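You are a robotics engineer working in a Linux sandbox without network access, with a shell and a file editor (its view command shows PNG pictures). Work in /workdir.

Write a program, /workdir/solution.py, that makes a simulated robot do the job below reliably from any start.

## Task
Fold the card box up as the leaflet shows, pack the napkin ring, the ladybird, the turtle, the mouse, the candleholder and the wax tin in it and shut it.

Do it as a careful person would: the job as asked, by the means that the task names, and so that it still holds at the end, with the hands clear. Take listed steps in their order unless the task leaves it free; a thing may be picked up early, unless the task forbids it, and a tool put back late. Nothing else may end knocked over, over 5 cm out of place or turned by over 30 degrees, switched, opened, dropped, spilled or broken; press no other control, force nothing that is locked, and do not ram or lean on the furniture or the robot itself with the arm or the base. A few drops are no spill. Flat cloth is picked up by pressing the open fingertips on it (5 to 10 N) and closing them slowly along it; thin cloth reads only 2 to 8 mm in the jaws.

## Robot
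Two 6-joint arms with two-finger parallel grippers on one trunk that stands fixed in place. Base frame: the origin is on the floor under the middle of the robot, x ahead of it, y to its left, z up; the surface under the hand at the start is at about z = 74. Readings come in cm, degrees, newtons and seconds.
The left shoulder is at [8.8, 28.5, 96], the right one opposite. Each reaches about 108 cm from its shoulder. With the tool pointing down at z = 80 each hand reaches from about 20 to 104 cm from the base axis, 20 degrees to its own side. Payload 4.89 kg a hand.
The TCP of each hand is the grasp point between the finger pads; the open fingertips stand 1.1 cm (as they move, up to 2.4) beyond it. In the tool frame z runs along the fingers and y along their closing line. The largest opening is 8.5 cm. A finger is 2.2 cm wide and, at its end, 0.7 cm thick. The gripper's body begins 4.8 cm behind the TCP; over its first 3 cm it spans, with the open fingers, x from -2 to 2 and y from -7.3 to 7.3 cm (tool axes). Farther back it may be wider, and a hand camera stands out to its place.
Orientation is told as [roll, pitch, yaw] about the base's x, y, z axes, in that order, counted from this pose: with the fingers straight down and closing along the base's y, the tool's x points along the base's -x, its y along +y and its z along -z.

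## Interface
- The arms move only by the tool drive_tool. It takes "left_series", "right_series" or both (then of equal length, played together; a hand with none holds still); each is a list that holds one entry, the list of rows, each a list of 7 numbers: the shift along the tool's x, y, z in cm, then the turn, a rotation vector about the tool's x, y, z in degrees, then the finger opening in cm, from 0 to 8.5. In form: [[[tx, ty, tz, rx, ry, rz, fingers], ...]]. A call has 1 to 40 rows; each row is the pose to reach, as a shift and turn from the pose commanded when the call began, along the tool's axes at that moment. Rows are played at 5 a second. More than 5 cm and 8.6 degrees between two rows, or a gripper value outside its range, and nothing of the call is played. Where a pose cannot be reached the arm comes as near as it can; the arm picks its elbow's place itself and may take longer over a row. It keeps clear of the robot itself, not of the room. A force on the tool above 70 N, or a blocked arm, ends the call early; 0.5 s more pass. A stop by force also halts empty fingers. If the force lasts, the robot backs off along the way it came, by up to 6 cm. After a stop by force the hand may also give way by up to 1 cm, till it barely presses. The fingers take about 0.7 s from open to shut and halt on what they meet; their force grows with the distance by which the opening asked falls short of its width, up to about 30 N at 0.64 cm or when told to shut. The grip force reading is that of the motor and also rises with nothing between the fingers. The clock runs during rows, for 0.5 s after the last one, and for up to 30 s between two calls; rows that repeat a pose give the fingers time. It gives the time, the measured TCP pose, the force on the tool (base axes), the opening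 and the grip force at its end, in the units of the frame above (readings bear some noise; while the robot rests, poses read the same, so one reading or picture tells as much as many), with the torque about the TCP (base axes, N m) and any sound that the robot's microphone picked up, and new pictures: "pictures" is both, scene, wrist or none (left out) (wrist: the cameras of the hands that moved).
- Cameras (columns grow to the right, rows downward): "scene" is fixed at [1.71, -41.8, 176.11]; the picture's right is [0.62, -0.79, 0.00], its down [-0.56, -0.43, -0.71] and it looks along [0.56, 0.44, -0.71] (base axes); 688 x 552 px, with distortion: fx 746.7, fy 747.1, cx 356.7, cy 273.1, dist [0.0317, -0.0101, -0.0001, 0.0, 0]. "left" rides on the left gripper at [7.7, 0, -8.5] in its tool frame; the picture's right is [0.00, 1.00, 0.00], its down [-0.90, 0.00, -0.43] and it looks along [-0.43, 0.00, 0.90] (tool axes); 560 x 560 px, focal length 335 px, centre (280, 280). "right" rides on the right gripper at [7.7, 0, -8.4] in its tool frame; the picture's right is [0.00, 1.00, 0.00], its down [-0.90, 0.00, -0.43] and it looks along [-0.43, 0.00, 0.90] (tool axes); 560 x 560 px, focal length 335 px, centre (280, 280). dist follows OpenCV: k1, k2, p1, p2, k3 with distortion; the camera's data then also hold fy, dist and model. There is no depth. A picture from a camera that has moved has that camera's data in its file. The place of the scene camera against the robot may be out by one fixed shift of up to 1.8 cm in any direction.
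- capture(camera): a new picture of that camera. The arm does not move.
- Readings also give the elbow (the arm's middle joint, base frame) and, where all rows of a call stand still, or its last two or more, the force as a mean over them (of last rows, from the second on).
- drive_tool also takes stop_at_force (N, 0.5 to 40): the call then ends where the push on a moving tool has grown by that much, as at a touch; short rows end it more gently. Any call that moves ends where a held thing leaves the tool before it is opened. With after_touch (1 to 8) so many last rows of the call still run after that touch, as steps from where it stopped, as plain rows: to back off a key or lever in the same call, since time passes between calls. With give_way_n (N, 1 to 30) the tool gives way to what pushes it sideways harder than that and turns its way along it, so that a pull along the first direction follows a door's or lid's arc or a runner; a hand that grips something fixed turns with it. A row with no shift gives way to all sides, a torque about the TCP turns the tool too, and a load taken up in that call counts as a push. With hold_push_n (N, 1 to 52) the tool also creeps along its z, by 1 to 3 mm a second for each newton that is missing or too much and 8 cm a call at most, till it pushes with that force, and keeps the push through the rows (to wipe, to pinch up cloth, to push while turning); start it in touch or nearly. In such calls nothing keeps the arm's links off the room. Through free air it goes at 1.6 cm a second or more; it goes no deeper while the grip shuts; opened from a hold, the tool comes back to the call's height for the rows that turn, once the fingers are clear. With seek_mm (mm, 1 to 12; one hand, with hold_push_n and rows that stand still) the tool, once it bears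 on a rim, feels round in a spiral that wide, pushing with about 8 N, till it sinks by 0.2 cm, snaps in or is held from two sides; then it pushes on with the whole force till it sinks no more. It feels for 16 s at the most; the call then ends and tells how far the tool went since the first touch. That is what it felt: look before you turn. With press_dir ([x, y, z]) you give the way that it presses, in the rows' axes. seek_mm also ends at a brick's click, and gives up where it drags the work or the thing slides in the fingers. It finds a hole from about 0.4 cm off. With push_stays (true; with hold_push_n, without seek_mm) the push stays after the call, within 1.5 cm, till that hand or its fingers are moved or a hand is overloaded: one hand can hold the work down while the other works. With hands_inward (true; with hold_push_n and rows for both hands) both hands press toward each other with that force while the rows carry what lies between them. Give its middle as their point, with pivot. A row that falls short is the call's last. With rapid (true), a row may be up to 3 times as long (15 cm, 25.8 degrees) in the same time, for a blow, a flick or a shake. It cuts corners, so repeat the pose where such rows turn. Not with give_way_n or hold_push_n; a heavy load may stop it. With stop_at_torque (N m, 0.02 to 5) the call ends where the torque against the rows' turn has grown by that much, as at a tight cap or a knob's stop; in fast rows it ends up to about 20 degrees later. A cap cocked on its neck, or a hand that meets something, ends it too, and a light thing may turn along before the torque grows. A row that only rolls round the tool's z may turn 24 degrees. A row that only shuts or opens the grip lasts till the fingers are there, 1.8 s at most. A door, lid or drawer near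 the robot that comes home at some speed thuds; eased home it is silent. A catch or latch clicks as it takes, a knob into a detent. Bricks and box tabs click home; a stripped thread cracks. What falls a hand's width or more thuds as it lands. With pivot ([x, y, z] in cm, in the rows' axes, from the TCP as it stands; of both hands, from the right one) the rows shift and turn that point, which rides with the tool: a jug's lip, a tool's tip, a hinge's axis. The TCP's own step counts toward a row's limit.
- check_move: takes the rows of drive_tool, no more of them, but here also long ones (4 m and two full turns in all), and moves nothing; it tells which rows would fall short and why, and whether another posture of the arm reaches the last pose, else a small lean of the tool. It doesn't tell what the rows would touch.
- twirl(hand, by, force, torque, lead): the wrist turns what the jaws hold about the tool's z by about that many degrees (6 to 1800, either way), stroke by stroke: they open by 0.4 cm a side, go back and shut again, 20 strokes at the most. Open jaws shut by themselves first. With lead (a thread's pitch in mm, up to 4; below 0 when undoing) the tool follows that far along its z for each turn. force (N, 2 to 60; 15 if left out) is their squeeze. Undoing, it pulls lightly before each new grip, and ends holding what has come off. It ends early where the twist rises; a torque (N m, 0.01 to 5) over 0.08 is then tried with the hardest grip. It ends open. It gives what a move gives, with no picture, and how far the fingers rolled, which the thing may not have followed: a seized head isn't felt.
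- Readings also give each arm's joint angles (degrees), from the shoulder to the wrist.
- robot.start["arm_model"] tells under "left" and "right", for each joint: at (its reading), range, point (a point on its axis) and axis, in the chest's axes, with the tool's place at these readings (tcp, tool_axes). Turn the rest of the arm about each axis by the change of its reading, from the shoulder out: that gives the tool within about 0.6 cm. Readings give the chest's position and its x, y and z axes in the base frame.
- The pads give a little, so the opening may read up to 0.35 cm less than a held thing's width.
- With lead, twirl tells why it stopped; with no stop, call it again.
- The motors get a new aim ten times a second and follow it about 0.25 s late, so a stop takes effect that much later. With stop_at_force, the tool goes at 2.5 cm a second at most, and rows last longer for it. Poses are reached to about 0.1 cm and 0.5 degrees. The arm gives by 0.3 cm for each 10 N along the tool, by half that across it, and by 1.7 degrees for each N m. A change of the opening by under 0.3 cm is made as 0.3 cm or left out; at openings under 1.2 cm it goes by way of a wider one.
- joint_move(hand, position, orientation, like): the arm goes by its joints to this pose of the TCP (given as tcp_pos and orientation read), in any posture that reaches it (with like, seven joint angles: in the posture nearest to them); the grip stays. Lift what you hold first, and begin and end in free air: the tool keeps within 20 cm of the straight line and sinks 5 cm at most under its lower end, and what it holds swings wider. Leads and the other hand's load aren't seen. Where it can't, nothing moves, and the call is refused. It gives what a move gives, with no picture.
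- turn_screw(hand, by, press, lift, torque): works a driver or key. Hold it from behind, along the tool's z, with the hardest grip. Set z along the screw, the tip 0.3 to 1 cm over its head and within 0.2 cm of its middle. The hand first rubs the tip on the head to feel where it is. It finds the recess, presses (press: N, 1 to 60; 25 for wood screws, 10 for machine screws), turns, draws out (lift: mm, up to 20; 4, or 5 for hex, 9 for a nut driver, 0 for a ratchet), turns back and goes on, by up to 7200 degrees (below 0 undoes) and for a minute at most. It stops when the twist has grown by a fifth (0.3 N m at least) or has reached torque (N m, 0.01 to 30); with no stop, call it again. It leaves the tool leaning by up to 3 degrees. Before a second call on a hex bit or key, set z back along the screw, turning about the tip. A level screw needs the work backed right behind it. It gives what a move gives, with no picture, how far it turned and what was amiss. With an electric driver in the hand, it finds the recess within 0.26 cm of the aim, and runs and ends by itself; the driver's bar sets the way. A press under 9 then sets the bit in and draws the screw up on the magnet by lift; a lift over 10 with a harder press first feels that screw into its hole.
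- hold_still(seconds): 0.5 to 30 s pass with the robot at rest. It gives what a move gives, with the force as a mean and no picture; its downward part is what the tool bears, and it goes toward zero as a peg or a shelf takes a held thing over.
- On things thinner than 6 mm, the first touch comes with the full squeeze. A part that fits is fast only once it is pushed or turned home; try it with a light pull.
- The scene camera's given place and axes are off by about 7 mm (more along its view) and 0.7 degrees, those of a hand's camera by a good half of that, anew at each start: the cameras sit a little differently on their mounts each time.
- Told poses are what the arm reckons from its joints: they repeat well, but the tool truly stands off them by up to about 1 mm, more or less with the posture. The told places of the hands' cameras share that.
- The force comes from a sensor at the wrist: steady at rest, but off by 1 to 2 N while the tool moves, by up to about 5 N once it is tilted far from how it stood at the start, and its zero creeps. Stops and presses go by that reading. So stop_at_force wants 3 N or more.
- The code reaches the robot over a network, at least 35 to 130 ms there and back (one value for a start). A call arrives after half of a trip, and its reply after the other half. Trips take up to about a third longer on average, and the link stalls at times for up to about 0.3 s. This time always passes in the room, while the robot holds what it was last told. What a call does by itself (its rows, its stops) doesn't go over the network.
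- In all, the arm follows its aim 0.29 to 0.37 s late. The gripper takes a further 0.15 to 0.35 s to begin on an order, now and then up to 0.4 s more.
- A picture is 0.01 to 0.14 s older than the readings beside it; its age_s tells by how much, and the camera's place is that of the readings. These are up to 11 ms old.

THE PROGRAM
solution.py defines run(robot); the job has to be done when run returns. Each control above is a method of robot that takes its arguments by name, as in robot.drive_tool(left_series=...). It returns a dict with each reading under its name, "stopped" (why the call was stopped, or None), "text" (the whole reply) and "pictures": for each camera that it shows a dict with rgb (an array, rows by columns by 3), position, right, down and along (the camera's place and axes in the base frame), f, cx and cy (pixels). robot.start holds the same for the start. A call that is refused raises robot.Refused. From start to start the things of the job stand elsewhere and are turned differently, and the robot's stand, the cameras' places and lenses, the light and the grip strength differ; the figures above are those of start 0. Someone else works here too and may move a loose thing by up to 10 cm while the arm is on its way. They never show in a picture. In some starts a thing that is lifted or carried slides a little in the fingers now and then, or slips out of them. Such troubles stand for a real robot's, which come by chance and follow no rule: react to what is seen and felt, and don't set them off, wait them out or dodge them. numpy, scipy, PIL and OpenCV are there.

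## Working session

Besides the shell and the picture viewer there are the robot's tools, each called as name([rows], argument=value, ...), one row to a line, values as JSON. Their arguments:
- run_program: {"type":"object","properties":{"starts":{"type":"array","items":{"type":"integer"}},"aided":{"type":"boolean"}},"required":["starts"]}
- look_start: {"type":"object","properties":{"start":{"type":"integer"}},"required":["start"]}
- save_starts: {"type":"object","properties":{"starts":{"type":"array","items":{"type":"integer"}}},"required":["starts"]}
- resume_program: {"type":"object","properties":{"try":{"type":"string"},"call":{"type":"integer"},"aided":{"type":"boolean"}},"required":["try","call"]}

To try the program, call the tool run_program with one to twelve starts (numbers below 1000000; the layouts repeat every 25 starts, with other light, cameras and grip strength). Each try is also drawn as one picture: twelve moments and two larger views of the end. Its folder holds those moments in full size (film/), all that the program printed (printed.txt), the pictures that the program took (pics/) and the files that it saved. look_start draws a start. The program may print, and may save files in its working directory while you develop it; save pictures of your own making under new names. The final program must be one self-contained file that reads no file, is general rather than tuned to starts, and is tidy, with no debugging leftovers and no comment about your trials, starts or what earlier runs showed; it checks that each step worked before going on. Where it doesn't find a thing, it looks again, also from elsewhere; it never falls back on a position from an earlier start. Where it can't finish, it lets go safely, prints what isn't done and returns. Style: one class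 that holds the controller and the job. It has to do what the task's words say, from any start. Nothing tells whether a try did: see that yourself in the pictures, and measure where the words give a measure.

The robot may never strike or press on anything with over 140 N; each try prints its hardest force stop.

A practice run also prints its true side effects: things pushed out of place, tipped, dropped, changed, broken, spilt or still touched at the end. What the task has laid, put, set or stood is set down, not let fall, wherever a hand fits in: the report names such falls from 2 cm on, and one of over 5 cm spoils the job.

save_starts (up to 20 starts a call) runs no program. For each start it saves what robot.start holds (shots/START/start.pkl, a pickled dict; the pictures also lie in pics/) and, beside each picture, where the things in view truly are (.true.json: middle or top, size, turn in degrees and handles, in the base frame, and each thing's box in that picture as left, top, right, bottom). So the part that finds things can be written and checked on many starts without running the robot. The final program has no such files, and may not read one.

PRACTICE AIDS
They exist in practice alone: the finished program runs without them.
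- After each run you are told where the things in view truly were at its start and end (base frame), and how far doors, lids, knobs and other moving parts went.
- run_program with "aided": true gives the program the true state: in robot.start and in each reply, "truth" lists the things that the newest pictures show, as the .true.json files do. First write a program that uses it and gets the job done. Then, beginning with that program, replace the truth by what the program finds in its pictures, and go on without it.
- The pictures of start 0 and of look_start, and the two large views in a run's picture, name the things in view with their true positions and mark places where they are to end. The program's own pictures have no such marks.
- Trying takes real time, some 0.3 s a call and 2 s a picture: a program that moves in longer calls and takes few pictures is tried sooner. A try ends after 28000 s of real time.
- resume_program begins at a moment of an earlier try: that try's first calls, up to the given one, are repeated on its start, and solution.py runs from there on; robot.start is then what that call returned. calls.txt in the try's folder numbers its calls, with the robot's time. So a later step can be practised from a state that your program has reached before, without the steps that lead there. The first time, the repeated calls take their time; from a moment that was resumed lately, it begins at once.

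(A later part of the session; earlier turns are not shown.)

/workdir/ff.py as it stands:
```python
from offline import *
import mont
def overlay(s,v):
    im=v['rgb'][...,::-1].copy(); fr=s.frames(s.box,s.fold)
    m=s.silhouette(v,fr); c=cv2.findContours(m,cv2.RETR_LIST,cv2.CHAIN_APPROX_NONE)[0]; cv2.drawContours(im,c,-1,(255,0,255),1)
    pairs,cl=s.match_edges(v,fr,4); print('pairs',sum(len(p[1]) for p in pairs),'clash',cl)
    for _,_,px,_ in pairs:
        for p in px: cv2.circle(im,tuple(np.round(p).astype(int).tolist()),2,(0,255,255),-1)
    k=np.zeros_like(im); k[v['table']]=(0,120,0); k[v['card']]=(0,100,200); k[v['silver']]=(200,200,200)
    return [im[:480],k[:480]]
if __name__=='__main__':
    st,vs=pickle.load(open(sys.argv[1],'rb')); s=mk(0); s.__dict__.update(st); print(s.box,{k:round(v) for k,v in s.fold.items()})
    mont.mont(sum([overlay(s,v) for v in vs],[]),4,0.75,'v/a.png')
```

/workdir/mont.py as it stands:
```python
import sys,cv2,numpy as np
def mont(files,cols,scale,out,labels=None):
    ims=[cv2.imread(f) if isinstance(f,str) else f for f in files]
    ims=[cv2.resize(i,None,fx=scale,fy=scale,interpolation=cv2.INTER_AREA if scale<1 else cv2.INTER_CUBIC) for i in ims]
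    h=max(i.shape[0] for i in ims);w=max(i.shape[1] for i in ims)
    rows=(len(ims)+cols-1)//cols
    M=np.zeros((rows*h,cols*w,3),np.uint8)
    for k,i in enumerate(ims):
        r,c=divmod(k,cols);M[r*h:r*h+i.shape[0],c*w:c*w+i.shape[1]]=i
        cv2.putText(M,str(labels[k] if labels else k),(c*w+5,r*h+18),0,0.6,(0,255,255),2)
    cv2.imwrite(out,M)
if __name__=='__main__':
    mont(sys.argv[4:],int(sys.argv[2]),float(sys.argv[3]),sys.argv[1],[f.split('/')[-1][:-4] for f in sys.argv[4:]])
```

```bash
cd /workdir && cat src/d_plan.py src/e_fold.py
```

```text
    # ------------------------------------------------------------------ bringing the box within reach

    def thing_points(self, names):
        """Points that fill the footprints of things."""
        disc = np.array([radius * unit(angle) for radius in (0.5, 0.3, 0.1) for angle in range(0, 360, 20)])
        return np.vstack([np.zeros((0, 2))] + [to_world(self.things[name], disc * THINGS[name]["size"])
                                               for name in names])

    def box_points(self):
        """Points along the edges of all panels."""
        return np.vstack([np.linspace(a, b, int(np.linalg.norm(b - a) * 2) + 2)
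                          for face in self.faces(self.frames(self.box, self.fold))
                          for a, b in zip(face, np.roll(face, -1, 0))])

    @staticmethod
    def zone_gaps(rectangles, boxes, points):
        """The least distance of each point from the rectangles, with the box at any of the places."""
        local = np.array([to_local(box, points) for box in boxes])
        return np.min([gap(local - [0, (first + last) / 2], half, (last - first) / 2)
                       for half, first, last in rectangles], axis=(0, 1))

    def in_way(self, rectangles, boxes, margin=0.2):
        return {name for name in self.things.keys() - self.packed
                if self.zone_gaps(rectangles, boxes, self.thing_points([name])).min() < margin}

    def leeway(self, stage, box):
        """By how much a place of the box meets the tightest need of a stage."""
        needs = STAGES[stage]
        return min((6 - abs(box[2])) / 3,
                   self.inside_table(to_world(box, needs["rests"])).min(),
                   abs(self.inside_table(to_world(box, needs["brink"]))) - 0.9,
                   *(REACH + 0.7 - self.posture(hand, self.at(*key, box=box))[0] for hand, *key in needs["keys"]),
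                   self.zone_gaps(needs["clear"], [box], self.clutter).min(initial=9))

    def choose_station(self, stage):
        """A place near the table's front edge that suits a stage and has the fewest things in the way."""
        def cost(box):
            return (100 * max(0, 0.9 - self.leeway(stage, box)) + 0.1 * abs(box[1] - 10) - 0.5 * box[0]
                    + 10 * len(self.in_way(STAGES[stage]["clear"], [box], 1.0)))

        edge = self.outline[0, 0]
        station = min((np.array([edge + inset, y, 0]) for inset in (10.6, 10.0, 9.5, 9.0) for y in range(-4, 29)),
                      key=cost)
        if self.leeway(stage, station) < 0:
            raise RuntimeError("there is no room to work on the box")
        return station

    def plan_route(self, stage, goal):
        """Places for the box, close together, on a way to the goal that sweeps past other things."""
        def sweep(*marks):
            return np.vstack([np.linspace(a, b, int(np.linalg.norm((b - a) * [1, 1, 0.55]) / 1.2) + 2)
                              for a, b in zip(marks, marks[1:])])

        def cost(route):
            bumps = np.clip(0.5 - self.zone_gaps(body, route, clutter), 0, None).sum()
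            overhang = max(0, 8 - self.inside_table(route[:, :2]).min())
            return 100 * (bumps + overhang) + 25 * len(self.in_way(body, route)) + len(route)

        body = STAGES[stage]["body"]
        clutter = self.clutter[np.linalg.norm(self.clutter - (self.box + goal)[:2] / 2, axis=1) < 42]
        detours = [np.array([x, y, yaw]) for x in np.linspace(self.box[0], goal[0], 4)
                   for y in np.arange(min(self.box[1], goal[1]), max(self.box[1], goal[1]) + 9, 3)
                   for yaw in np.linspace(self.box[2], goal[2], 3)]
        return min([sweep(self.box, goal)] + [sweep(self.box, via, goal) for via in detours], key=cost)

    def drag(self, route):
        """Slides the blank along a route under the fingertips of both hands; it lags behind a little.

        The fingers stand far apart, and the one that goes farther presses harder, so that the blank turns.
        """
        def track(spot):
            return np.array([np.r_[to_world(box, spot), self.table + CARD] for box in route])

        def lean_for(hand, tips):
            lean = 10 * unit(bearing(tips[-1] - tips[0]))
            return max((self.leaned(hand, posed(tip, lean=lean), 1.5)[4:6] for tip in tips), key=np.linalg.norm)

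        walled = max(self.fold["near side"], self.fold["far side"]) > 30
        choices = {"left": (31.5, 27, 23, 19, 16, 11), "right": (0,) if walled else (-16.5, -11, -6)}
        tracks, contacts = {}, {}
        for hand, choice in choices.items():
            tracks[hand] = next((tips for tips in (track((u, v)) for v in choice for u in (0, 5, -5))
                                 if self.inside_table(tips[:, :2]).min() > 4
                                 and np.linalg.norm(lean_for(hand, tips)) < 35), None)
            if tracks[hand] is None:
                raise RuntimeError("the blank has no spot to press on")
            contacts[hand] = self.approach(hand, posed(tracks[hand][0], lean=lean_for(hand, tracks[hand])), 14)
        ways = {hand: np.linalg.norm(tips[-1] - tips[0]) for hand, tips in tracks.items()}
        pushes = {hand: 6 + 10 * (way / max(ways.values())) ** 2 for hand, way in ways.items()}
        for hand, contact in contacts.items():
            self.press(hand, contact, 16)
        for mark in (0, *range(1, len(route), 2), -1, -1):
            goals = {}
            for hand, tips in tracks.items():
                pose = shifted(contacts[hand], tips[mark] - tips[0])
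                pose[2] = self.reply[hand + "_tcp_pos"][2]
                goals[hand] = [shifted(pose, -self.give(hand, np.r_[self.force(hand)[:2], pushes[hand]]))]
            self.play(goals, step=0.6)
        self.box = route[-1].copy()
        self.play({hand: self.ascent(hand, 3) for hand in tracks}, step=1)

    def tow(self, route):
        """Slides the box along a route by its finished front wall."""
        def astride(box, jaw, z=3.0):
            return self.leaned("right", opened(self.at(0, -8.35, z, box=box), jaw))

        self.park("left")
        self.travel("right", astride(self.box, 3.2, 6.5))
        if self.go("right", astride(self.box, 3.2), step=0.5, guard=6) or not 0.6 < self.grip("right", 0) < 1.6:
            raise RuntimeError("the front wall is not in the fingers")
        self.go("right", *[astride(box, 0) for box in route], step=0.6)
        self.box = route[-1].copy()
        self.grip("right", 3)
        self.go("right", astride(self.box, 3, 8))

    def take_station(self, stage):
        """Gets the box to where a stage can be worked, with nothing in the way."""
        needs = STAGES[stage]
        for _ in range(12):
            self.survey()
            if self.leeway(stage, self.box) > 0 and not self.in_way(needs["clear"], [self.box]):
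                self.stage = stage
                return
            goal = self.choose_station(stage)
            route = self.plan_route(stage, goal)
            zones = [(needs["body"], route), (needs["clear"], [goal])]
            blocking = set().union(*(self.in_way(*zone) for zone in zones))
            for name in sorted(blocking, key=lambda name: self.things[name][1]):
                self.set_aside(name, zones + [(STAGES["lid"]["clear"], [np.r_[goal[0], 10, 0]])])
            if blocking:
                continue
            if self.fold["inner"] > 80:
                self.tow(route)
            else:
                self.drag(route[:10])
        raise RuntimeError("the box does not get to a place where it can be worked on")
    # ------------------------------------------------------------------ folding

    def brace(self, u, v, against=(0, 0)):
        """The right hand holds the box down, leaning out of the left hand's way."""
        self.hold("right", self.at(u, v, CARD, 0, 35, -90), against=against)

    def lift_edge(self, hand, hinge, out, length, yaw, top, push=15.0):
        """Starts a flat flap rising: the back of the shut fingers takes its cut edge up by friction.

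        Where the flap stands out over the table's edge, the fingers lean to get under it.
        """
        hinge, out = np.array(hinge, float), np.array(out, float)
        overhangs = self.inside_table(to_world(self.box, hinge + out * length)) < 0
        lean, level, down = (25, -0.3, 0) if overhangs else (-2, 0, 5)
        axes = np.array([self.along(*out, 0), UP, self.along(-out[1], out[0], 0)])

        def spot(r, z):
            return self.at(*(hinge + out * r), z, yaw, lean, bearing(out), across=-0.65 * np.sign(out @ unit(yaw + 90)))

        def felt():
            return axes @ self.force(hand)

        def yielded(pose, load):
            return shifted(pose, self.give(hand, np.array(load) @ axes))

        self.travel(hand, spot(length + 0.9, 0.8), 7)
        self.tare(hand)
        bearing_on = yielded(spot(length - 0.15, level), (-push, -down, 0))
        self.go(hand, spot(length + 0.8, level - 0.1), spot(length + 0.2, level - 0.1), bearing_on, step=0.3)
        for _ in range(5):
            miss = (felt() - (push, down, 0)) * (1, not overhangs, 1)
            if abs(miss[0]) < 2.5 and -3 < miss[1] < 4 and abs(miss[2]) < 2:
                break
            self.go(hand, *[yielded(self.aim[hand], miss)] * 2)
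        if felt()[0] < 0.4 * push:  # the flap is already off the table
            self.go(hand, spot(length + 1.6, 0.1), spot(length + 1.6, 2), step=1)
            return
        touching = yielded(self.aim[hand], felt())

        def arc(angle, radius):
            radial, back = unit(angle), unit(angle - 90)
            place = radius * radial + 0.15 * back - [length, -0.15]
            return yielded(shifted(touching, place @ axes[:2]), (*-(push * radial + min(angle / 3, 5) * back), 0))

        self.go(hand, arc(0, length))
        radius, marks = length, (0, 8, 16, 26, 37, top)
        for start, end in zip(marks, marks[1:]):
            self.go(hand, *[arc(angle, radius) for angle in np.linspace(start, end, 7)[1:]])
            pushed = felt()[:2] @ unit(end)
            if pushed < 3:
                break
            radius += np.clip((pushed - push) / 30, -0.1, 0.05)
        self.go(hand, spot(length + 0.2, length * np.sin(np.radians(end))), spot(length + 1.6, 2), step=1)
        if end < 37:
            raise RuntimeError("the flap slipped off the fingers")

    def crease(self, hand, hinge, out, length, yaw, top):
        """Takes a started flap over to the angle top and holds it there; it springs back to about 0.58 of it."""
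        hinge, out = np.array(hinge, float), np.array(out, float)

        def spot(r, z):
            return self.at(*(hinge + out * r), z, yaw)

        def arc(angle):
            radial, back = unit(angle), unit(angle - 90)
            if angle <= 90:
                r, z = length * radial + 0.15 * back + [0, 0.15]
                return spot(r + np.interp(angle, [20, 60], [0.9, 1.0]),
                            max(0.15, z - np.interp(angle, [20, 60], [1.5, 1.9])))
            depth = length - np.interp(angle, [90, 130], [1.9, 0.9])
            return spot(*(depth * radial + max(0, 0.75 * back[0] - back[1]) * back + [0.45, 0.15]))

        self.go(hand, spot(length + 1.9, 2), spot(length + 1.9, 0.15), step=2)
        self.go(hand, *map(arc, np.arange(20, top, 4)), arc(top), step=0.5)
        self.wait(4)
        self.go(hand, *map(arc, np.linspace(top, 80, 6)), spot(2.5, length + 3))

    def fold_flap(self, name, spot, hold, top, rest):
        """Stands a side, a wing or the lid's flap up with the left hand, working at spot on its hinge."""
        _, _, out, corners = PANELS[name]
        length = max(np.subtract(corners, spot) @ out) - 0.02
        yaw = -90 if out[0] else 0
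        look = partial(self.inspect, "left", 0, min(spot[1], 21) + 3.5, -90)
        self.brace(*hold, against=np.multiply(out, -5))
        look({name: self.fold[name]} if self.fold[name] > 5 else None)
        self.lift_edge("left", spot, out, length, yaw, 48 if length > 4.5 else 56)
        self.fold[name] = 25.0
        self.crease("left", spot, out, length, yaw, top)
        self.fold[name] = rest
        ears = {name.replace("side", end): -30 for end in ("front ear", "back ear") if "side" in name}
        self.fold.update(ears)
        look({name: rest, **ears})
        if self.fold[name] < rest - 9:
            raise RuntimeError(f"the {name} stands at only {self.fold[name]:.0f} degrees")

    def swing_ear(self, hand, name):
        """Pushes an ear round into the box with the side of the shut fingers."""
        su, sv = SIDES[name.split()[0]], PANELS[name][2][1]
        hinge = np.array([9.15 * su, 8.32 * sv])
        lean = self.leaned(hand, self.at(*(hinge + [4.2 * su, 3 * sv]), 7))[4:6]
        axes = spin(-UP * self.box[2]) @ attitude(posed(UP, self.box[2], lean))
        corners = np.array([(x * a, y * b, -back) for a in (-1, 1) for b in (-1, 1) for x, y, back in (
            (1.1, 0.65, 0), (1.1, 0.65, 3.6), (0.75, 1.3, 1), (0.75, 1.3, 3.6))]) @ axes[:2].T

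        def arc(angle, z=1.0):
            c, s = unit(angle)
            radial, normal = np.array([-su * s, sv * c]), np.array([su * c, sv * s])
            centre = hinge + 3.4 * radial + (0.15 + max(-corners @ normal)) * normal
            return posed(np.r_[to_world(self.box, centre), self.table + z], self.box[2], lean)

        self.travel(hand, arc(-58), 7)
        self.go(hand, *map(arc, np.linspace(-58, 157, 20)), *[arc(157)] * 16)
        self.go(hand, *map(arc, np.linspace(157, 65, 6)), arc(65, 7))
        self.fold[name] = 88.0

    def fold_ears(self, end):
        """Folds both back ears with the left hand or both front ears with the right."""
        names = [f"{side} {end} ear" for side in SIDES]
        if end == "back":
            hand, look = "left", partial(self.inspect, "left", 0, 6, -90)
            self.brace(0, -5)
        else:
            hand, look = "right", partial(self.inspect, "right", 3, -9, 0)
            self.hold_for_front()
        look({name: self.fold[name] for name in names})
        for name in names:
            if self.fold[name] < 65:
                self.swing_ear(hand, name)
        look({name: self.fold[name] for name in names})
        if min(self.fold[name] for name in names) < 65:
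            raise RuntimeError(f"a {end} ear still stands out")

    def hold_for_front(self):
        self.travel("right", self.leaned("right", self.at(0, -17, 14)))
        self.hold("left", self.at(0, 5, CARD, -90, 20, 90, jaw=2), against=(0, -5))

    def pusher(self, v, z, jaw=0):
        """The pose with the outer face of the leading finger v behind the front wall's hinge."""
        return self.at(0, v - 8.65, z, 0, 2, 90, jaw, jaw / 2 + 0.65)

    def start_front(self):
        """Lifts the flat front wall's edge and feels for it. Gives how far it is off its seen place."""
        self.lift_edge("right", (0, -13.7), (0, -1), 5.2, 0, 55, 14)
        self.fold.update(rim=14.0, inner=2.0)
        self.inspect("right", 3, -11, 0)
        self.travel("right", self.pusher(-11.4, 2.5), 7)
        self.go("right", self.pusher(-11.4, 0.15), step=1)
        self.tare("right")
        for v in np.arange(-10.6, -9, 0.2):
            self.go("right", self.pusher(v, 0.15), step=0.3)
            if self.force("right") @ self.along(0, -1, 0) > 4:
                return v + 9.88
        raise RuntimeError("the front wall's edge is not felt")

    def look_at_front(self, v):
        """Looks how the front wall stands: as last known, rolled, sprung back or flat."""
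        names = ["front", "rim", "inner"]
        view = self.view_from("right", self.at(3, v, 23, jaw=OPEN), 12)
        self.guess_folds([view], names, [[self.fold[name] for name in names], (90, 82, 97), (0, 14, 2)] + [
            (front, rim, inner) for front in (20, 35, 50) for rim, inner in ((15, 5), (48, 20), (55, 55))])
        self.fit_box([view], unsure=names if 5 < self.fold["front"] < 80 else ())

    def fold_front(self):
        """Raises the front wall, rolls the inner wall over the ears and squeezes its tabs into their slots."""
        self.hold_for_front()
        self.look_at_front(-11)
        if self.fold["front"] > 80:
            return
        if self.fold["front"] < 12:
            offset = self.start_front()
        else:
            offset = 0
            self.travel("right", self.pusher(-11.4, 1), 11)
        rising = [(offset - r * c, max(0.1, 0.15 + r * s - below)) for (c, s), r, below in (
            (unit(20), 9.75, 1.6), (unit(30), 9.65, 1.6), (unit(40), 9.6, 1.8), (unit(52), 9.6, 2.1),
            (unit(65), 9.6, 2.3))]
        over = [(-2.2, 7.3), (0, 7.8, 1.5), (2, 7.6, 3), (3.3, 6.8, 4.4), (4.1, 5.3, 4.4)]
        self.sounds = ""
        self.go("right", *[self.pusher(*mark) for mark in rising + over], step=0.4)

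        # The outer finger backs the front wall while the inner one rolls the inner wall down.
        for angle, radius, down, outer in ((10, 3.2, 7, -9.3), (25, 3.3, 9, -9.0), (40, 3.5, 9, -8.85),
                                           (52, 3.7, 7, -8.85), (62, 3.9, 5, -8.85), (70, 4.0, 2, -8.85)):
            c, s = unit(angle)
            inner = -7.96 + radius * c + 0.15 * s
            pose = self.at(0, (inner + outer) / 2, 4.97 - radius * s + 0.15 * c, jaw=inner - outer)
            self.go("right", shifted(pose, -self.give("right", UP * down)), step=0.3)
        for light in (0.8, 0.9, 0.7, 0.8, 0.6):
            for jaw, z in ((1.8, 1.0), (1.3, 1.3), (0, 1.5), (light, 1.5), (light, 0.8)):
                self.go("right", *[opened(self.at(0, -8.35, z, jaw=1.2), jaw)] * 3)
            if self.sounds.count("click") >= 2:
                break
        self.grip("right", 3)
        self.go("right", self.at(0, -8.35, 8, jaw=3))
        self.fold.update(front=90.0, rim=82.0, inner=97.0)
        self.look_at_front(-3)
        if self.fold["front"] < 80:
            raise RuntimeError(f"the front wall does not stay up ({self.sounds.count('click')} tabs heard)")

    def hold_front_wall(self):
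        self.hold("right", self.at(0, -7.9, WALL - 0.15, 0, 40, -90), 15)

    def raise_back(self):
        """Takes the lid by its flap and swings it up about the back wall's hinge, creasing that."""
        look = partial(self.inspect, "left", 0, 16, -90, height=27)
        self.hold_front_wall()
        look({"back": self.fold["back"]})
        flap = self.fold["flap"]

        def pinch(angle, jaw, off=0.0):
            v, z = to_world((8.65, 0.15, angle), [21.11, 0] + (2.2 + off) * unit(flap))
            return opened(self.at(0, v, z, 0, angle + flap - 90, -90), jaw)

        start = self.fold["back"] + self.fold["lid"]
        if start < 15:
            self.travel("left", pinch(start, 2.5, 5), 12)
            self.go("left", pinch(start, 2.5), step=2)
            self.grip("left", 0)
            self.go("left", *[pinch(angle, 0) for angle in np.linspace(start, 70, 18)])
            self.wait(2)
            self.go("left", *[pinch(angle, 0) for angle in np.linspace(70, 28, 8)])
            self.grip("left", 3)
            self.go("left", pinch(28, 3, 6))
            self.fold["back"] = 22.0
            look({"back": 22})
        if self.fold["back"] + self.fold["lid"] < 15:
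            raise RuntimeError("the back wall does not stay up")

    def swing_lid(self):
        """The left hand brings the lid over and backs the back wall; the right tucks the flap in."""
        jaw = 7.0
        self.hold_front_wall()
        self.inspect("left", 0, 16, -90, height=27)
        flap = self.fold["flap"]

        def under(angle):
            """One finger under the lid; it slides toward the hinge as the hand opens."""
            width = np.interp(angle, [58, 85], [0, jaw])
            back = min(angle - np.interp(angle, [20, 70], [0, 8]), 90)
            reach = np.interp(angle, [55, 98, 140], [13.7, 6.3, 6.6])
            clear = 0.15 + 0.33 * abs(unit(-48) @ unit(angle - 90))
            v, z = [8.65, 0.15] + 4.82 * unit(back) + reach * unit(angle) + clear * unit(angle - 90)
            return self.at(0, v, z, 0, 48, 90, width, -width / 2 - 0.33)

        def astride(angle):
            """One finger on the lid, the other behind the back wall."""
            c, s = unit(angle)
            lean = 180 - angle + np.degrees(np.arcsin((0.15 - 0.15 * s - 0.97 * c) / jaw))
            return self.at(0, 8.8, 4.0, 0, lean, 90, jaw, jaw / 2)

        def tuck(angle, fold, depth=2.8, off=0.0):
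            """The right fingertip on the flap's outer face."""
            v, z = ([8.65, 4.97] + 16.29 * unit(angle) + depth * unit(angle + fold)
                    + (0.15 + off) * unit(angle + fold - 90))
            return self.at(0, v, z, 0, 40, -90, across=0.45)

        self.travel("left", self.at(0, 35, 8, 0, 48, 90), 19)
        self.go("left", self.at(0, 32, 1.5, 0, 48, 90), self.at(0, 26.5, 1.5, 0, 48, 90))
        self.go("left", *map(under, np.linspace(10, 138, 43)[1:]), astride(142), astride(145))
        self.fold.update(back=90.0, lid=55.0)
        self.go("right", shifted(self.aim["right"], UP), self.at(0, -16, 9, 0, 40, -90))
        self.go("left", *map(astride, np.linspace(145, 162, 6)))
        self.go("right", self.at(0, -14, 13, 0, 40, -90), tuck(162, flap, off=1.5))
        self.go("right", *[tuck(162, fold) for fold in np.linspace(flap, 110, 14)])
        for angle, fold, depth in ((165, 107, 2.8), (167, 104, 2.7), (170, 100, 1.9), (173, 97, 1.1)):
            self.play({"left": [astride(angle)], "right": [tuck(angle, fold, depth)]}, step=0.25, swing=1)
        self.go("right", self.at(0, -11, 7, 0, 40, -90), step=1)
        self.go("left", astride(176), astride(179), swing=1)
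        self.go("right", self.at(0, -10, 9, 0, 40, -90), self.at(0, -7.2, 7, 0, 40, -90))
        self.go("right", self.at(0, -7.2, 5.0, 0, 40, -90), step=0.2)
        self.go("left", self.at(0, 9.8, 4.5, 0, 15, 90, jaw, jaw / 2), self.at(0, 14, 20, jaw=jaw))
        self.go("right", shifted(self.aim["right"], UP))
        self.fold.update(back=88.0, lid=92.0, flap=87.0)

    def shut_lid(self):
        if self.fold["back"] + self.fold["lid"] < 165:
            self.swing_lid()
        else:
            self.travel("right", self.at(0, -6.5, 10, 0, 15, -90), 14)
            self.go("right", *[self.at(0, -6.5, WALL - 0.1, 0, 15, -90)] * 5, step=0.3)
        views = []
        for hand, other, pose in (("left", "right", (0, 4, 24, -90)), ("right", "left", (-7, -3, 18, 0, 30, 180))):
            self.park(other)
            views.append(self.view_from(hand, self.at(*pose, jaw=OPEN)))
        options = [(88, lid, 87) for lid in (92, 88, 84, 80)]
        options += [(back, lid, 60) for back in (88, 70, 55, 40, 22) for lid in range(0, 70, 11)]
        self.guess_folds(views, ["back", "lid", "flap"], options)
        self.fit_box(views)
        self.guess_folds(views, ["back", "lid", "flap"], options)
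        if self.fold["back"] + self.fold["lid"] < 179:
            raise RuntimeError("the lid does not stay shut")
```

```bash
cd /workdir && cat lib.py ed.py t1.py t2.py S L; ls runs | tail -20; ls runs/050_start32 | head -50
```

```text
from ff import *
def state(run,call):
    st=pickle.load(open('runs/%s/%s.pkl'%(run,call),'rb')); st=st[1] if isinstance(st,tuple) and isinstance(st[0],str) else st
    s=mk(0); s.__dict__.update(st); return s
def view(s,run,name):
    p=geo.load('runs/%s/pics/%s.png'%(run,name)); v=s.sorted_view(name.split('_')[1],p); v['rgb']=p['rgb']; return v
import glob
def sub(old,new,n=1):
    hits=[f for f in glob.glob('/workdir/src/*.py') if old in open(f).read()]
    assert len(hits)==1,(hits,old)
    s=open(hits[0]).read(); assert s.count(old)==n,(s.count(old),old)
    open(hits[0],'w').write(s.replace(old,new))
def between(a,b,new):
    hits=[f for f in glob.glob('/workdir/src/[a-g]_*.py') if a in open(f).read()]
    assert len(hits)==1,(hits,a)
    s=open(hits[0]).read(); i=s.index(a); j=s.index(b,i+len(a)) if b else len(s)
    open(hits[0],'w').write(s[:i]+new+s[j:])
from lib import *
import glob,re
run='050_start37'; f=sorted(glob.glob('runs/%s/survey*.pkl'%run),key=lambda f:int(f.split('survey')[1][:-4]))[-1]
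s=state(run,f.split('/')[-1][:-4]); place=s.things['wax tin']; print(place,len(s.tall),len(s.clutter),s.shoulder('right'))
low,walls=s.obstacles('wax tin'); hand='right'
for yaw in range(-195,200,15):
    way=unit(yaw)*np.sign(unit(yaw)@(s.shoulder(hand)[:2]-place[:2]))
    for lean in range(0,85,3):
        sine=np.sin(np.radians(lean)); tip=np.r_[place[:2]-way*sine,s.table+0.45+0.8*sine]; pose=opened(posed(tip,yaw,way*lean,4.4),6.5)
        if s.posture(hand,pose)[0]<REACH-0.4: print(yaw,lean,np.round(s.posture(hand,pose),1),s.clear_of_tall(pose),round(s.finger_room(np.r_[place[:2],yaw],5.1,low,walls),1)); break
from lib import *
import glob,re,json
for run in sys.argv[1:]:
    sts=sorted(glob.glob('runs/%s/state*.pkl'%run),key=lambda f:int(re.findall(r'state(\d+)',f)[0]))
    s=state(run,sts[-1].split('/')[-1][:-4]); p=s.at(4,0,19,0,jaw=OPEN); cam=p[:3]+attitude(p)@[7.7,0,-8.4]; rows=[]; s.things={}
    for f in sorted(glob.glob('runs/%s/pics/*right.json'%run)):
        if np.linalg.norm(np.array(json.load(open(f))['position'])-cam)<2:
            v=view(s,run,f.split('/')[-1][:-5]); rows.append([s.find(k,v,s.box,8.0,CARD)[0] for k in THINGS]); last=f
    print(run,last[-14:],' | '.join(' '.join('%2.0f'%(100*x) for x in col_) for col_ in np.array(rows[:6]).T))
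#!/bin/bash
# summary of the last N runs
for d in $(ls -dt /workdir/runs/* | head -${1:-1} | sort); do echo "== $(basename $d)"; grep -E "Trying|drag|any \[|heard|FAILED|FORCE|Error|File|short|Not done|packed and|real|Taking|STOP.*(force|block)" $d/log.txt | grep -v "^      #.*stopped in row" | cut -c1-${2:-170}; done
#!/bin/bash
d=$(ls -d /workdir/runs/* | tail -1); echo $d; cat $d/log.txt | cut -c1-${1:-230}
049_start29
049_start30
049_start31
049_start36
049_start37
049_start44
049_start45
050_start26
050_start29
050_start32
050_start33
050_start35
050_start36
050_start37
050_start38
050_start39
050_start40
050_start42
050_start43
051_start26
calls.txt
film
film.png
log.txt
pics
printed.txt
solution.py
state0.pkl
state102.pkl
state124.pkl
state139.pkl
state155.pkl
state205.pkl
state237.pkl
state259.pkl
state27.pkl
state282.pkl
state299.pkl
state315.pkl
survey214.pkl
survey35.pkl
survey351.pkl
survey383.pkl
survey58.pkl
survey78.pkl
```

View /workdir/runs/050_start32/pics/416_right.png

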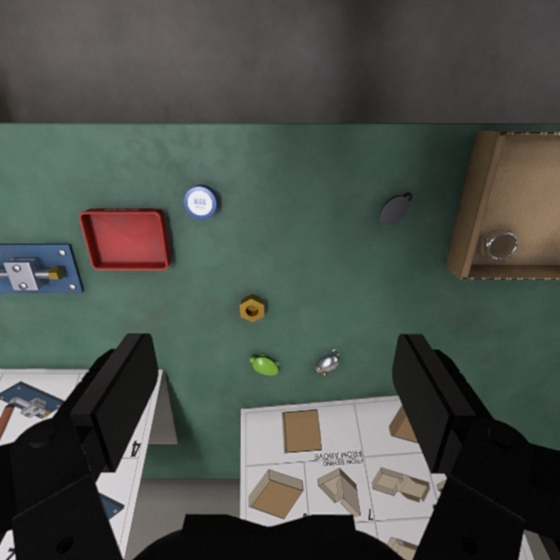

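View /workdir/runs/050_start38/pics/448_right.png

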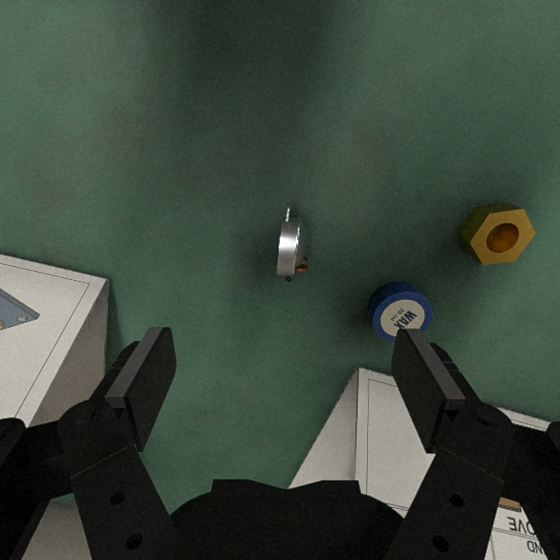

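```bash
cd /workdir && tail -32 runs/050_start32/log.txt | cut -c1-200; echo; tail -40 runs/050_start38/log.txt | cut -c1-200; ls runs/050_start32/pics | grep png | tr '\n' ' '; cat ff.py; cat runs/051_start26/log.txt | cut -c1-200 | tail -20
```

```text
#237 t469 stand the far wing up
   #243 t480 fit [68.96 15.97 -0.53]   err [-0.24  0.07  0.47] | 
   #259 t517 fit [69.03 16.01 -0.15] FW=92  err [-0.17  0.11 -0.15] | RLW=92
#259 t517 stand the lid's flap up
   #265 t527 fit [69.01 15.96 -0.13]   err [-0.19  0.16 -0.13] | 
   #282 t567 fit [68.98 15.91 -0.17] flap=58  err [-0.22  0.11 -0.17] | LF=58
#282 t567 raise the back wall
   #288 t578 fit [68.98 15.83 -0.04] back=0  err [-0.22  0.03 -0.04] | RFE=90
   #299 t605 fit [68.99 15.82 -0.13] back=24  err [-0.21  0.12 -0.13] | IW=95 WT=84
#299 t605 pack the napkin ring
   #303 t614 find napkin ring 0.93 [ 73.1  -15.35   0.  ] err [-0.2   0.05] -8 z75.0 tilt 0
   #307 t622 picked napkin ring right sq [ 73.1  -15.35  76.55   0.    -0.    -0.     0.  ] w 4.2
   #310 t635 release [ 5.55 -2.75  0.3 ] [ 0.   0.  -0.2] w 4.2 F [-0.8, 0.2, 1.5]
   #315 t641 fit [69.01 15.76 -0.24]   err [-0.19  0.06 -0.24] | 
   #315 t641 find napkin ring 0.92 [74.41 13.16  0.  ] err [-0.19  0.06] -10 z75.3 tilt 0
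#315 t641 pack the ladybird
   #319 t647 find ladybird 0.94 [ 64.5  -9.6 126. ] err [ 0.1 -0.4] 1 z74.9 tilt 0
   #323 t656 picked ladybird right sq [ 64.5   -9.6   76.66 -54.    -0.     0.     0.  ] w 2.96
   STOP 324 stopped in row 11 (right hand): the held thing left the tool; the commanded pose is now the measured one
Trying to pack the ladybird: stopped in row 11 (right hand): the held thing left the tool; the commanded pose is now the measured one.
   #335 t670 fit [68.92 15.77 -0.22]   err [-0.28  0.07 -0.22] | lid=2
   #351 t689 survey [68.92 15.77 -0.22] edge 58.5 n(74,13) c(85,-22) t(97,-20) w(68,-28) m(70,-2)
   #355 t702 fit [69.02 15.76 -0.19]   err [-0.18  0.06 -0.19] | 
   #355 t702 find ladybird 0.00 [72.72 21.56 90.  ] err [ 3.22 23.66] -50 z75.0 tilt 167
Trying to pack the ladybird: the ladybird is not seen.
   #367 t714 fit [68.92 15.75 -0.27]   err [-0.28  0.05 -0.27] | 
   #383 t733 survey [68.92 15.75 -0.27] edge 58.5 n(74,13) c(85,-22) t(97,-20) w(68,-28) m(70,-2)
   #387 t745 fit [69.03 15.74 -0.21]   err [-0.17  0.04 -0.21] | 
   #387 t745 find ladybird 0.00 [72.93 21.24 90.  ] err [ 3.43 23.34] -50 z75.0 tilt 167
Trying to pack the ladybird: the ladybird is not seen.
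Not done: pack the ladybird; pack the turtle; pack the mouse; pack the candleholder; pack the wax tin; check the contents; shut the lid.
#393 t757 real 699 err [-0.17  0.04 -0.21] | BW=22

   #279 t579 picked napkin ring right sq [ 82.35 -25.6   76.61   0.    -0.    -0.     0.  ] w 4.24
   #283 t595 release [ 5.51 -2.66  0.35] [ 2.   0.  -0.1] w 4.24 F [-0.2, 0.5, 0.2]
   #288 t601 fit [70.54 11.22  1.84]   err [ 0.04  0.12 -0.16] | IW=97
   #288 t601 find napkin ring 0.79 [76.34  8.62  0.  ] err [-0.06 -0.08] -1 z75.3 tilt 0
#288 t601 pack the ladybird
   #292 t607 find ladybird 0.95 [ 70.45 -15.55  30.  ] err [-0.25 -0.05] 5 z74.9 tilt 0
   #296 t615 picked ladybird right sq [ 70.45 -15.55  76.72  30.    -0.    -0.     0.  ] w 2.96
   STOP 297 stopped in row 15 (right hand): the held thing left the tool; the commanded pose is now the measured one
Trying to pack the ladybird: stopped in row 15 (right hand): the held thing left the tool; the commanded pose is now the measured one.
   #308 t631 fit [70.48 11.1   1.85]   err [-0.02  0.   -0.15] | BW=22 lid=2
   #308 t631 survey [70.48 11.1   1.85] edge 58.5 n(76,9) c(88,-13) l(70,-8) t(86,-19) w(95,-16) m(100,-25)
   #312 t640 find ladybird 0.95 [69.85 -7.6  42.  ] err [-0.15 -0.2 ] 0 z74.9 tilt 0
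   #316 t648 picked ladybird right sq [69.85 -7.6  76.72 42.   -0.   -0.    0.  ] w 2.96
   #319 t662 release [-4.67  4.33  0.3 ] [91.9  0.1  0.1] w 2.96 F [-0.4, 0.8, 0.2]
   #324 t670 fit [70.55 11.15  1.77]   err [ 0.05  0.05 -0.23] | 
   #324 t670 find ladybird 0.90 [65.85 15.15 84.  ] err [ 0.15 -0.35] -8 z75.2 tilt 0
#324 t670 pack the turtle
   #328 t676 find turtle 0.90 [ 86.35 -18.75  12.  ] err [-0.15 -0.05] 1 z74.9 tilt 0
   #332 t685 picked turtle right sq [ 86.35 -18.75  76.69  12.    -0.    -0.     0.  ] w 3.28
   #336 t702 release [0.96 3.61 0.27] [91.6 -0.   0.1] w 3.28 F [-0.2, 0.1, 0.0]
   #341 t710 fit [70.55 11.17  1.78]   err [ 0.05  0.07 -0.22] | 
   #341 t710 find turtle 0.94 [71.35 14.67 90.  ] err [-0.05 -0.33] -1 z75.2 tilt 0
#341 t710 pack the mouse
   #345 t717 find mouse 0.76 [100.65 -25.05  18.  ] err [0.15 0.25] 0 z75.0 tilt 0
   #349 t726 picked mouse right any [100.4  -25.13  76.83  18.   -11.41  -3.71   0.  ] w 2.68
   #352 t733 release [ 20.19 -37.72  -0.09] [ 18.12 -11.25  -3.89] w 2.68 F [-0.1, 0.9, 0.0]
   #357 t739 find mouse 0.79 [ 91.4 -26.1  21. ] err [-0.1  0.2] 3 z75.0 tilt 0
   #361 t748 picked mouse right sq [ 91.4  -26.1   76.71  21.    -0.    -0.     0.  ] w 2.72
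   STOP 362 stopped in row 6 (right hand): the held thing left the tool; the commanded pose is now the measured one
Trying to pack the mouse: stopped in row 6 (right hand): the held thing left the tool; the commanded pose is now the measured one.
   #373 t761 fit [70.5  11.07  1.88]   err [-0.   -0.03 -0.12] | 
   #373 t761 survey [70.5  11.07  1.88] edge 58.5 n(76,9) l(66,15) t(71,15) c(88,-13) w(95,-16) m(92,-26)
   #377 t770 find mouse 0.64 [ 92.   -25.85  18.  ] err [ 0.6  -0.45] 7 z75.5 tilt 87
Trying to pack the mouse: the mouse is not properly in the fingers.
   #393 t792 fit [70.49 11.07  1.87]   err [-0.02 -0.03 -0.13] | 
   #393 t792 survey [70.49 11.07  1.87] edge 58.5 n(76,9) l(66,15) t(71,15) c(88,-13) w(95,-16) m(92,-26)
   #397 t802 find mouse 0.65 [ 92.1 -26.2  15. ] err [ 0.6 -0.5] 6 z75.5 tilt 87
Trying to pack the mouse: the mouse is not properly in the fingers.
Not done: pack the mouse; pack the candleholder; pack the wax tin; check the contents; shut the lid.
#407 t822 real 700 err [-0.02 -0.03 -0.13] | 
000_left.png 000_right.png 000_scene.png 004_left.png 005_right.png 008_left.png 009_right.png 014_right.png 018_right.png 023_left.png 027_left.png 034_left.png 039_left.png 040_right.png 042_left.png 043_right.png 068_left.png 069_right.png 071_left.png 072_right.png 093_left.png 094_right.png 096_left.png 097_right.png 105_left.png 127_left.png 134_left.png 152_left.png 159_left.png 170_left.png 178_right.png 189_right.png 197_right.png 213_right.png 243_right.png 249_left.png 250_right.png 252_left.png 253_right.png 259_left.png 278_left.png 284_left.png 302_left.png 308_left.png 327_left.png 333_left.png 345_left.png 349_right.png 362_right.png 366_right.png 379_left.png 380_right.png 382_left.png 383_right.png 387_left.png 388_right.png 390_left.png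 391_right.png 395_left.png 396_right.png 398_left.png 399_right.png 403_right.png 412_left.png 413_right.png 415_left.png 416_right.png 420_left.png 421_right.png 423_left.png 424_right.png 428_left.png 429_right.png 431_left.png 432_right.png 437_right.png from offline import *
import mont
def overlay(s,v):
    im=v['rgb'][...,::-1].copy(); fr=s.frames(s.box,s.fold)
    m=s.silhouette(v,fr); c=cv2.findContours(m,cv2.RETR_LIST,cv2.CHAIN_APPROX_NONE)[0]; cv2.drawContours(im,c,-1,(255,0,255),1)
    pairs,cl=s.match_edges(v,fr,4); print('pairs',sum(len(p[1]) for p in pairs),'clash',cl)
    for _,_,px,_ in pairs:
        for p in px: cv2.circle(im,tuple(np.round(p).astype(int).tolist()),2,(0,255,255),-1)
    k=np.zeros_like(im); k[v['table']]=(0,120,0); k[v['card']]=(0,100,200); k[v['silver']]=(200,200,200)
    return [im[:480],k[:480]]
if __name__=='__main__':
    st,vs=pickle.load(open(sys.argv[1],'rb')); s=mk(0); s.__dict__.update(st); print(s.box,{k:round(v) for k,v in s.fold.items()})
    mont.mont(sum([overlay(s,v) for v in vs],[]),4,0.75,'v/a.png')
      #190 t388  l[0.   4.97 0.66] F[-0.1  2.2 36.3] g2.20 r[-0.14 -7.15  1.57] F[0.7 3.  1.1] g3.51  FW=89 IW=47 RFE=90
      #191 t390  r[-0.17 -7.43  1.24] F[0.5 3.8 1.8] g2.80  IW=56 WT=97
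   STOP 192 stopped in row 1 (right hand): the held thing left the tool; the commanded pose is now the measured one
      #192 t391 stopped in row 1 (right hand): the held thing left the tool; the commanded pose is now the measured one r[-0.11 -7.54  1.16] F[-2.4  0.6  3. ] g2.52  IW=60
      #193 t393  l[-0.02  4.97  0.66] F[-0.9  4.4 35.9] g2.20 r[-0.13 -7.6   1.19] F[-2.   2.9  2.2] g2.48  
      #194 t394  r[-0.12 -7.9   1.18] F[-1.1 12.7  0. ] g2.16  IW=72 WT=90
      #195 t396  r[-0.1  -8.18  1.27] F[-0.2  6.5 -0.3] g1.68  IW=92 WT=77
      #196 t398  r[-0.12 -8.54  1.34] F[-2.1 -1.7 -1.8] g0.92  FW=90 IW=109 WT=71
   TEXT 197 heard: click, click
      #197 t400  r[-0.04 -8.55  1.55] F[-1.1 -2.4 -0.5] g0.97  IW=100 WT=80
      #198 t401  r[ 0.02 -8.52  1.12] F[-0.7 -3.7  4.9] g0.97  IW=99 WT=82
      #199 t404  r[ 0.03 -8.51  1.25] F[-0.2  0.5 -0.5] g3.00  IW=97
      #200 t405  r[-0.11 -8.38  8.06] F[-0.2  0.2 -1. ] g3.00  
      #201 t407  r[ 2.93 -2.95 22.99] F[-0.2  0.2 -0.3] g8.48  LS=90 RS=90
      #202 t408  r[ 2.94 -2.96 23.  ] F[-0.3  0.2 -0.1] g8.48  
   #203 t408 fit [69.25  9.94 -1.18] front=89  err [ 0.05 -0.16 -0.18] | 
      #204 t412 the left hand fell short l[-0.01  5.09  0.85] F[ 0.4  0.2 -0.4] g3.04  
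Taking the hands away: the left hand fell short.
The box is packed and shut.
#204 t412 real 88 err [ 0.05 -0.16 -0.18] | 
```

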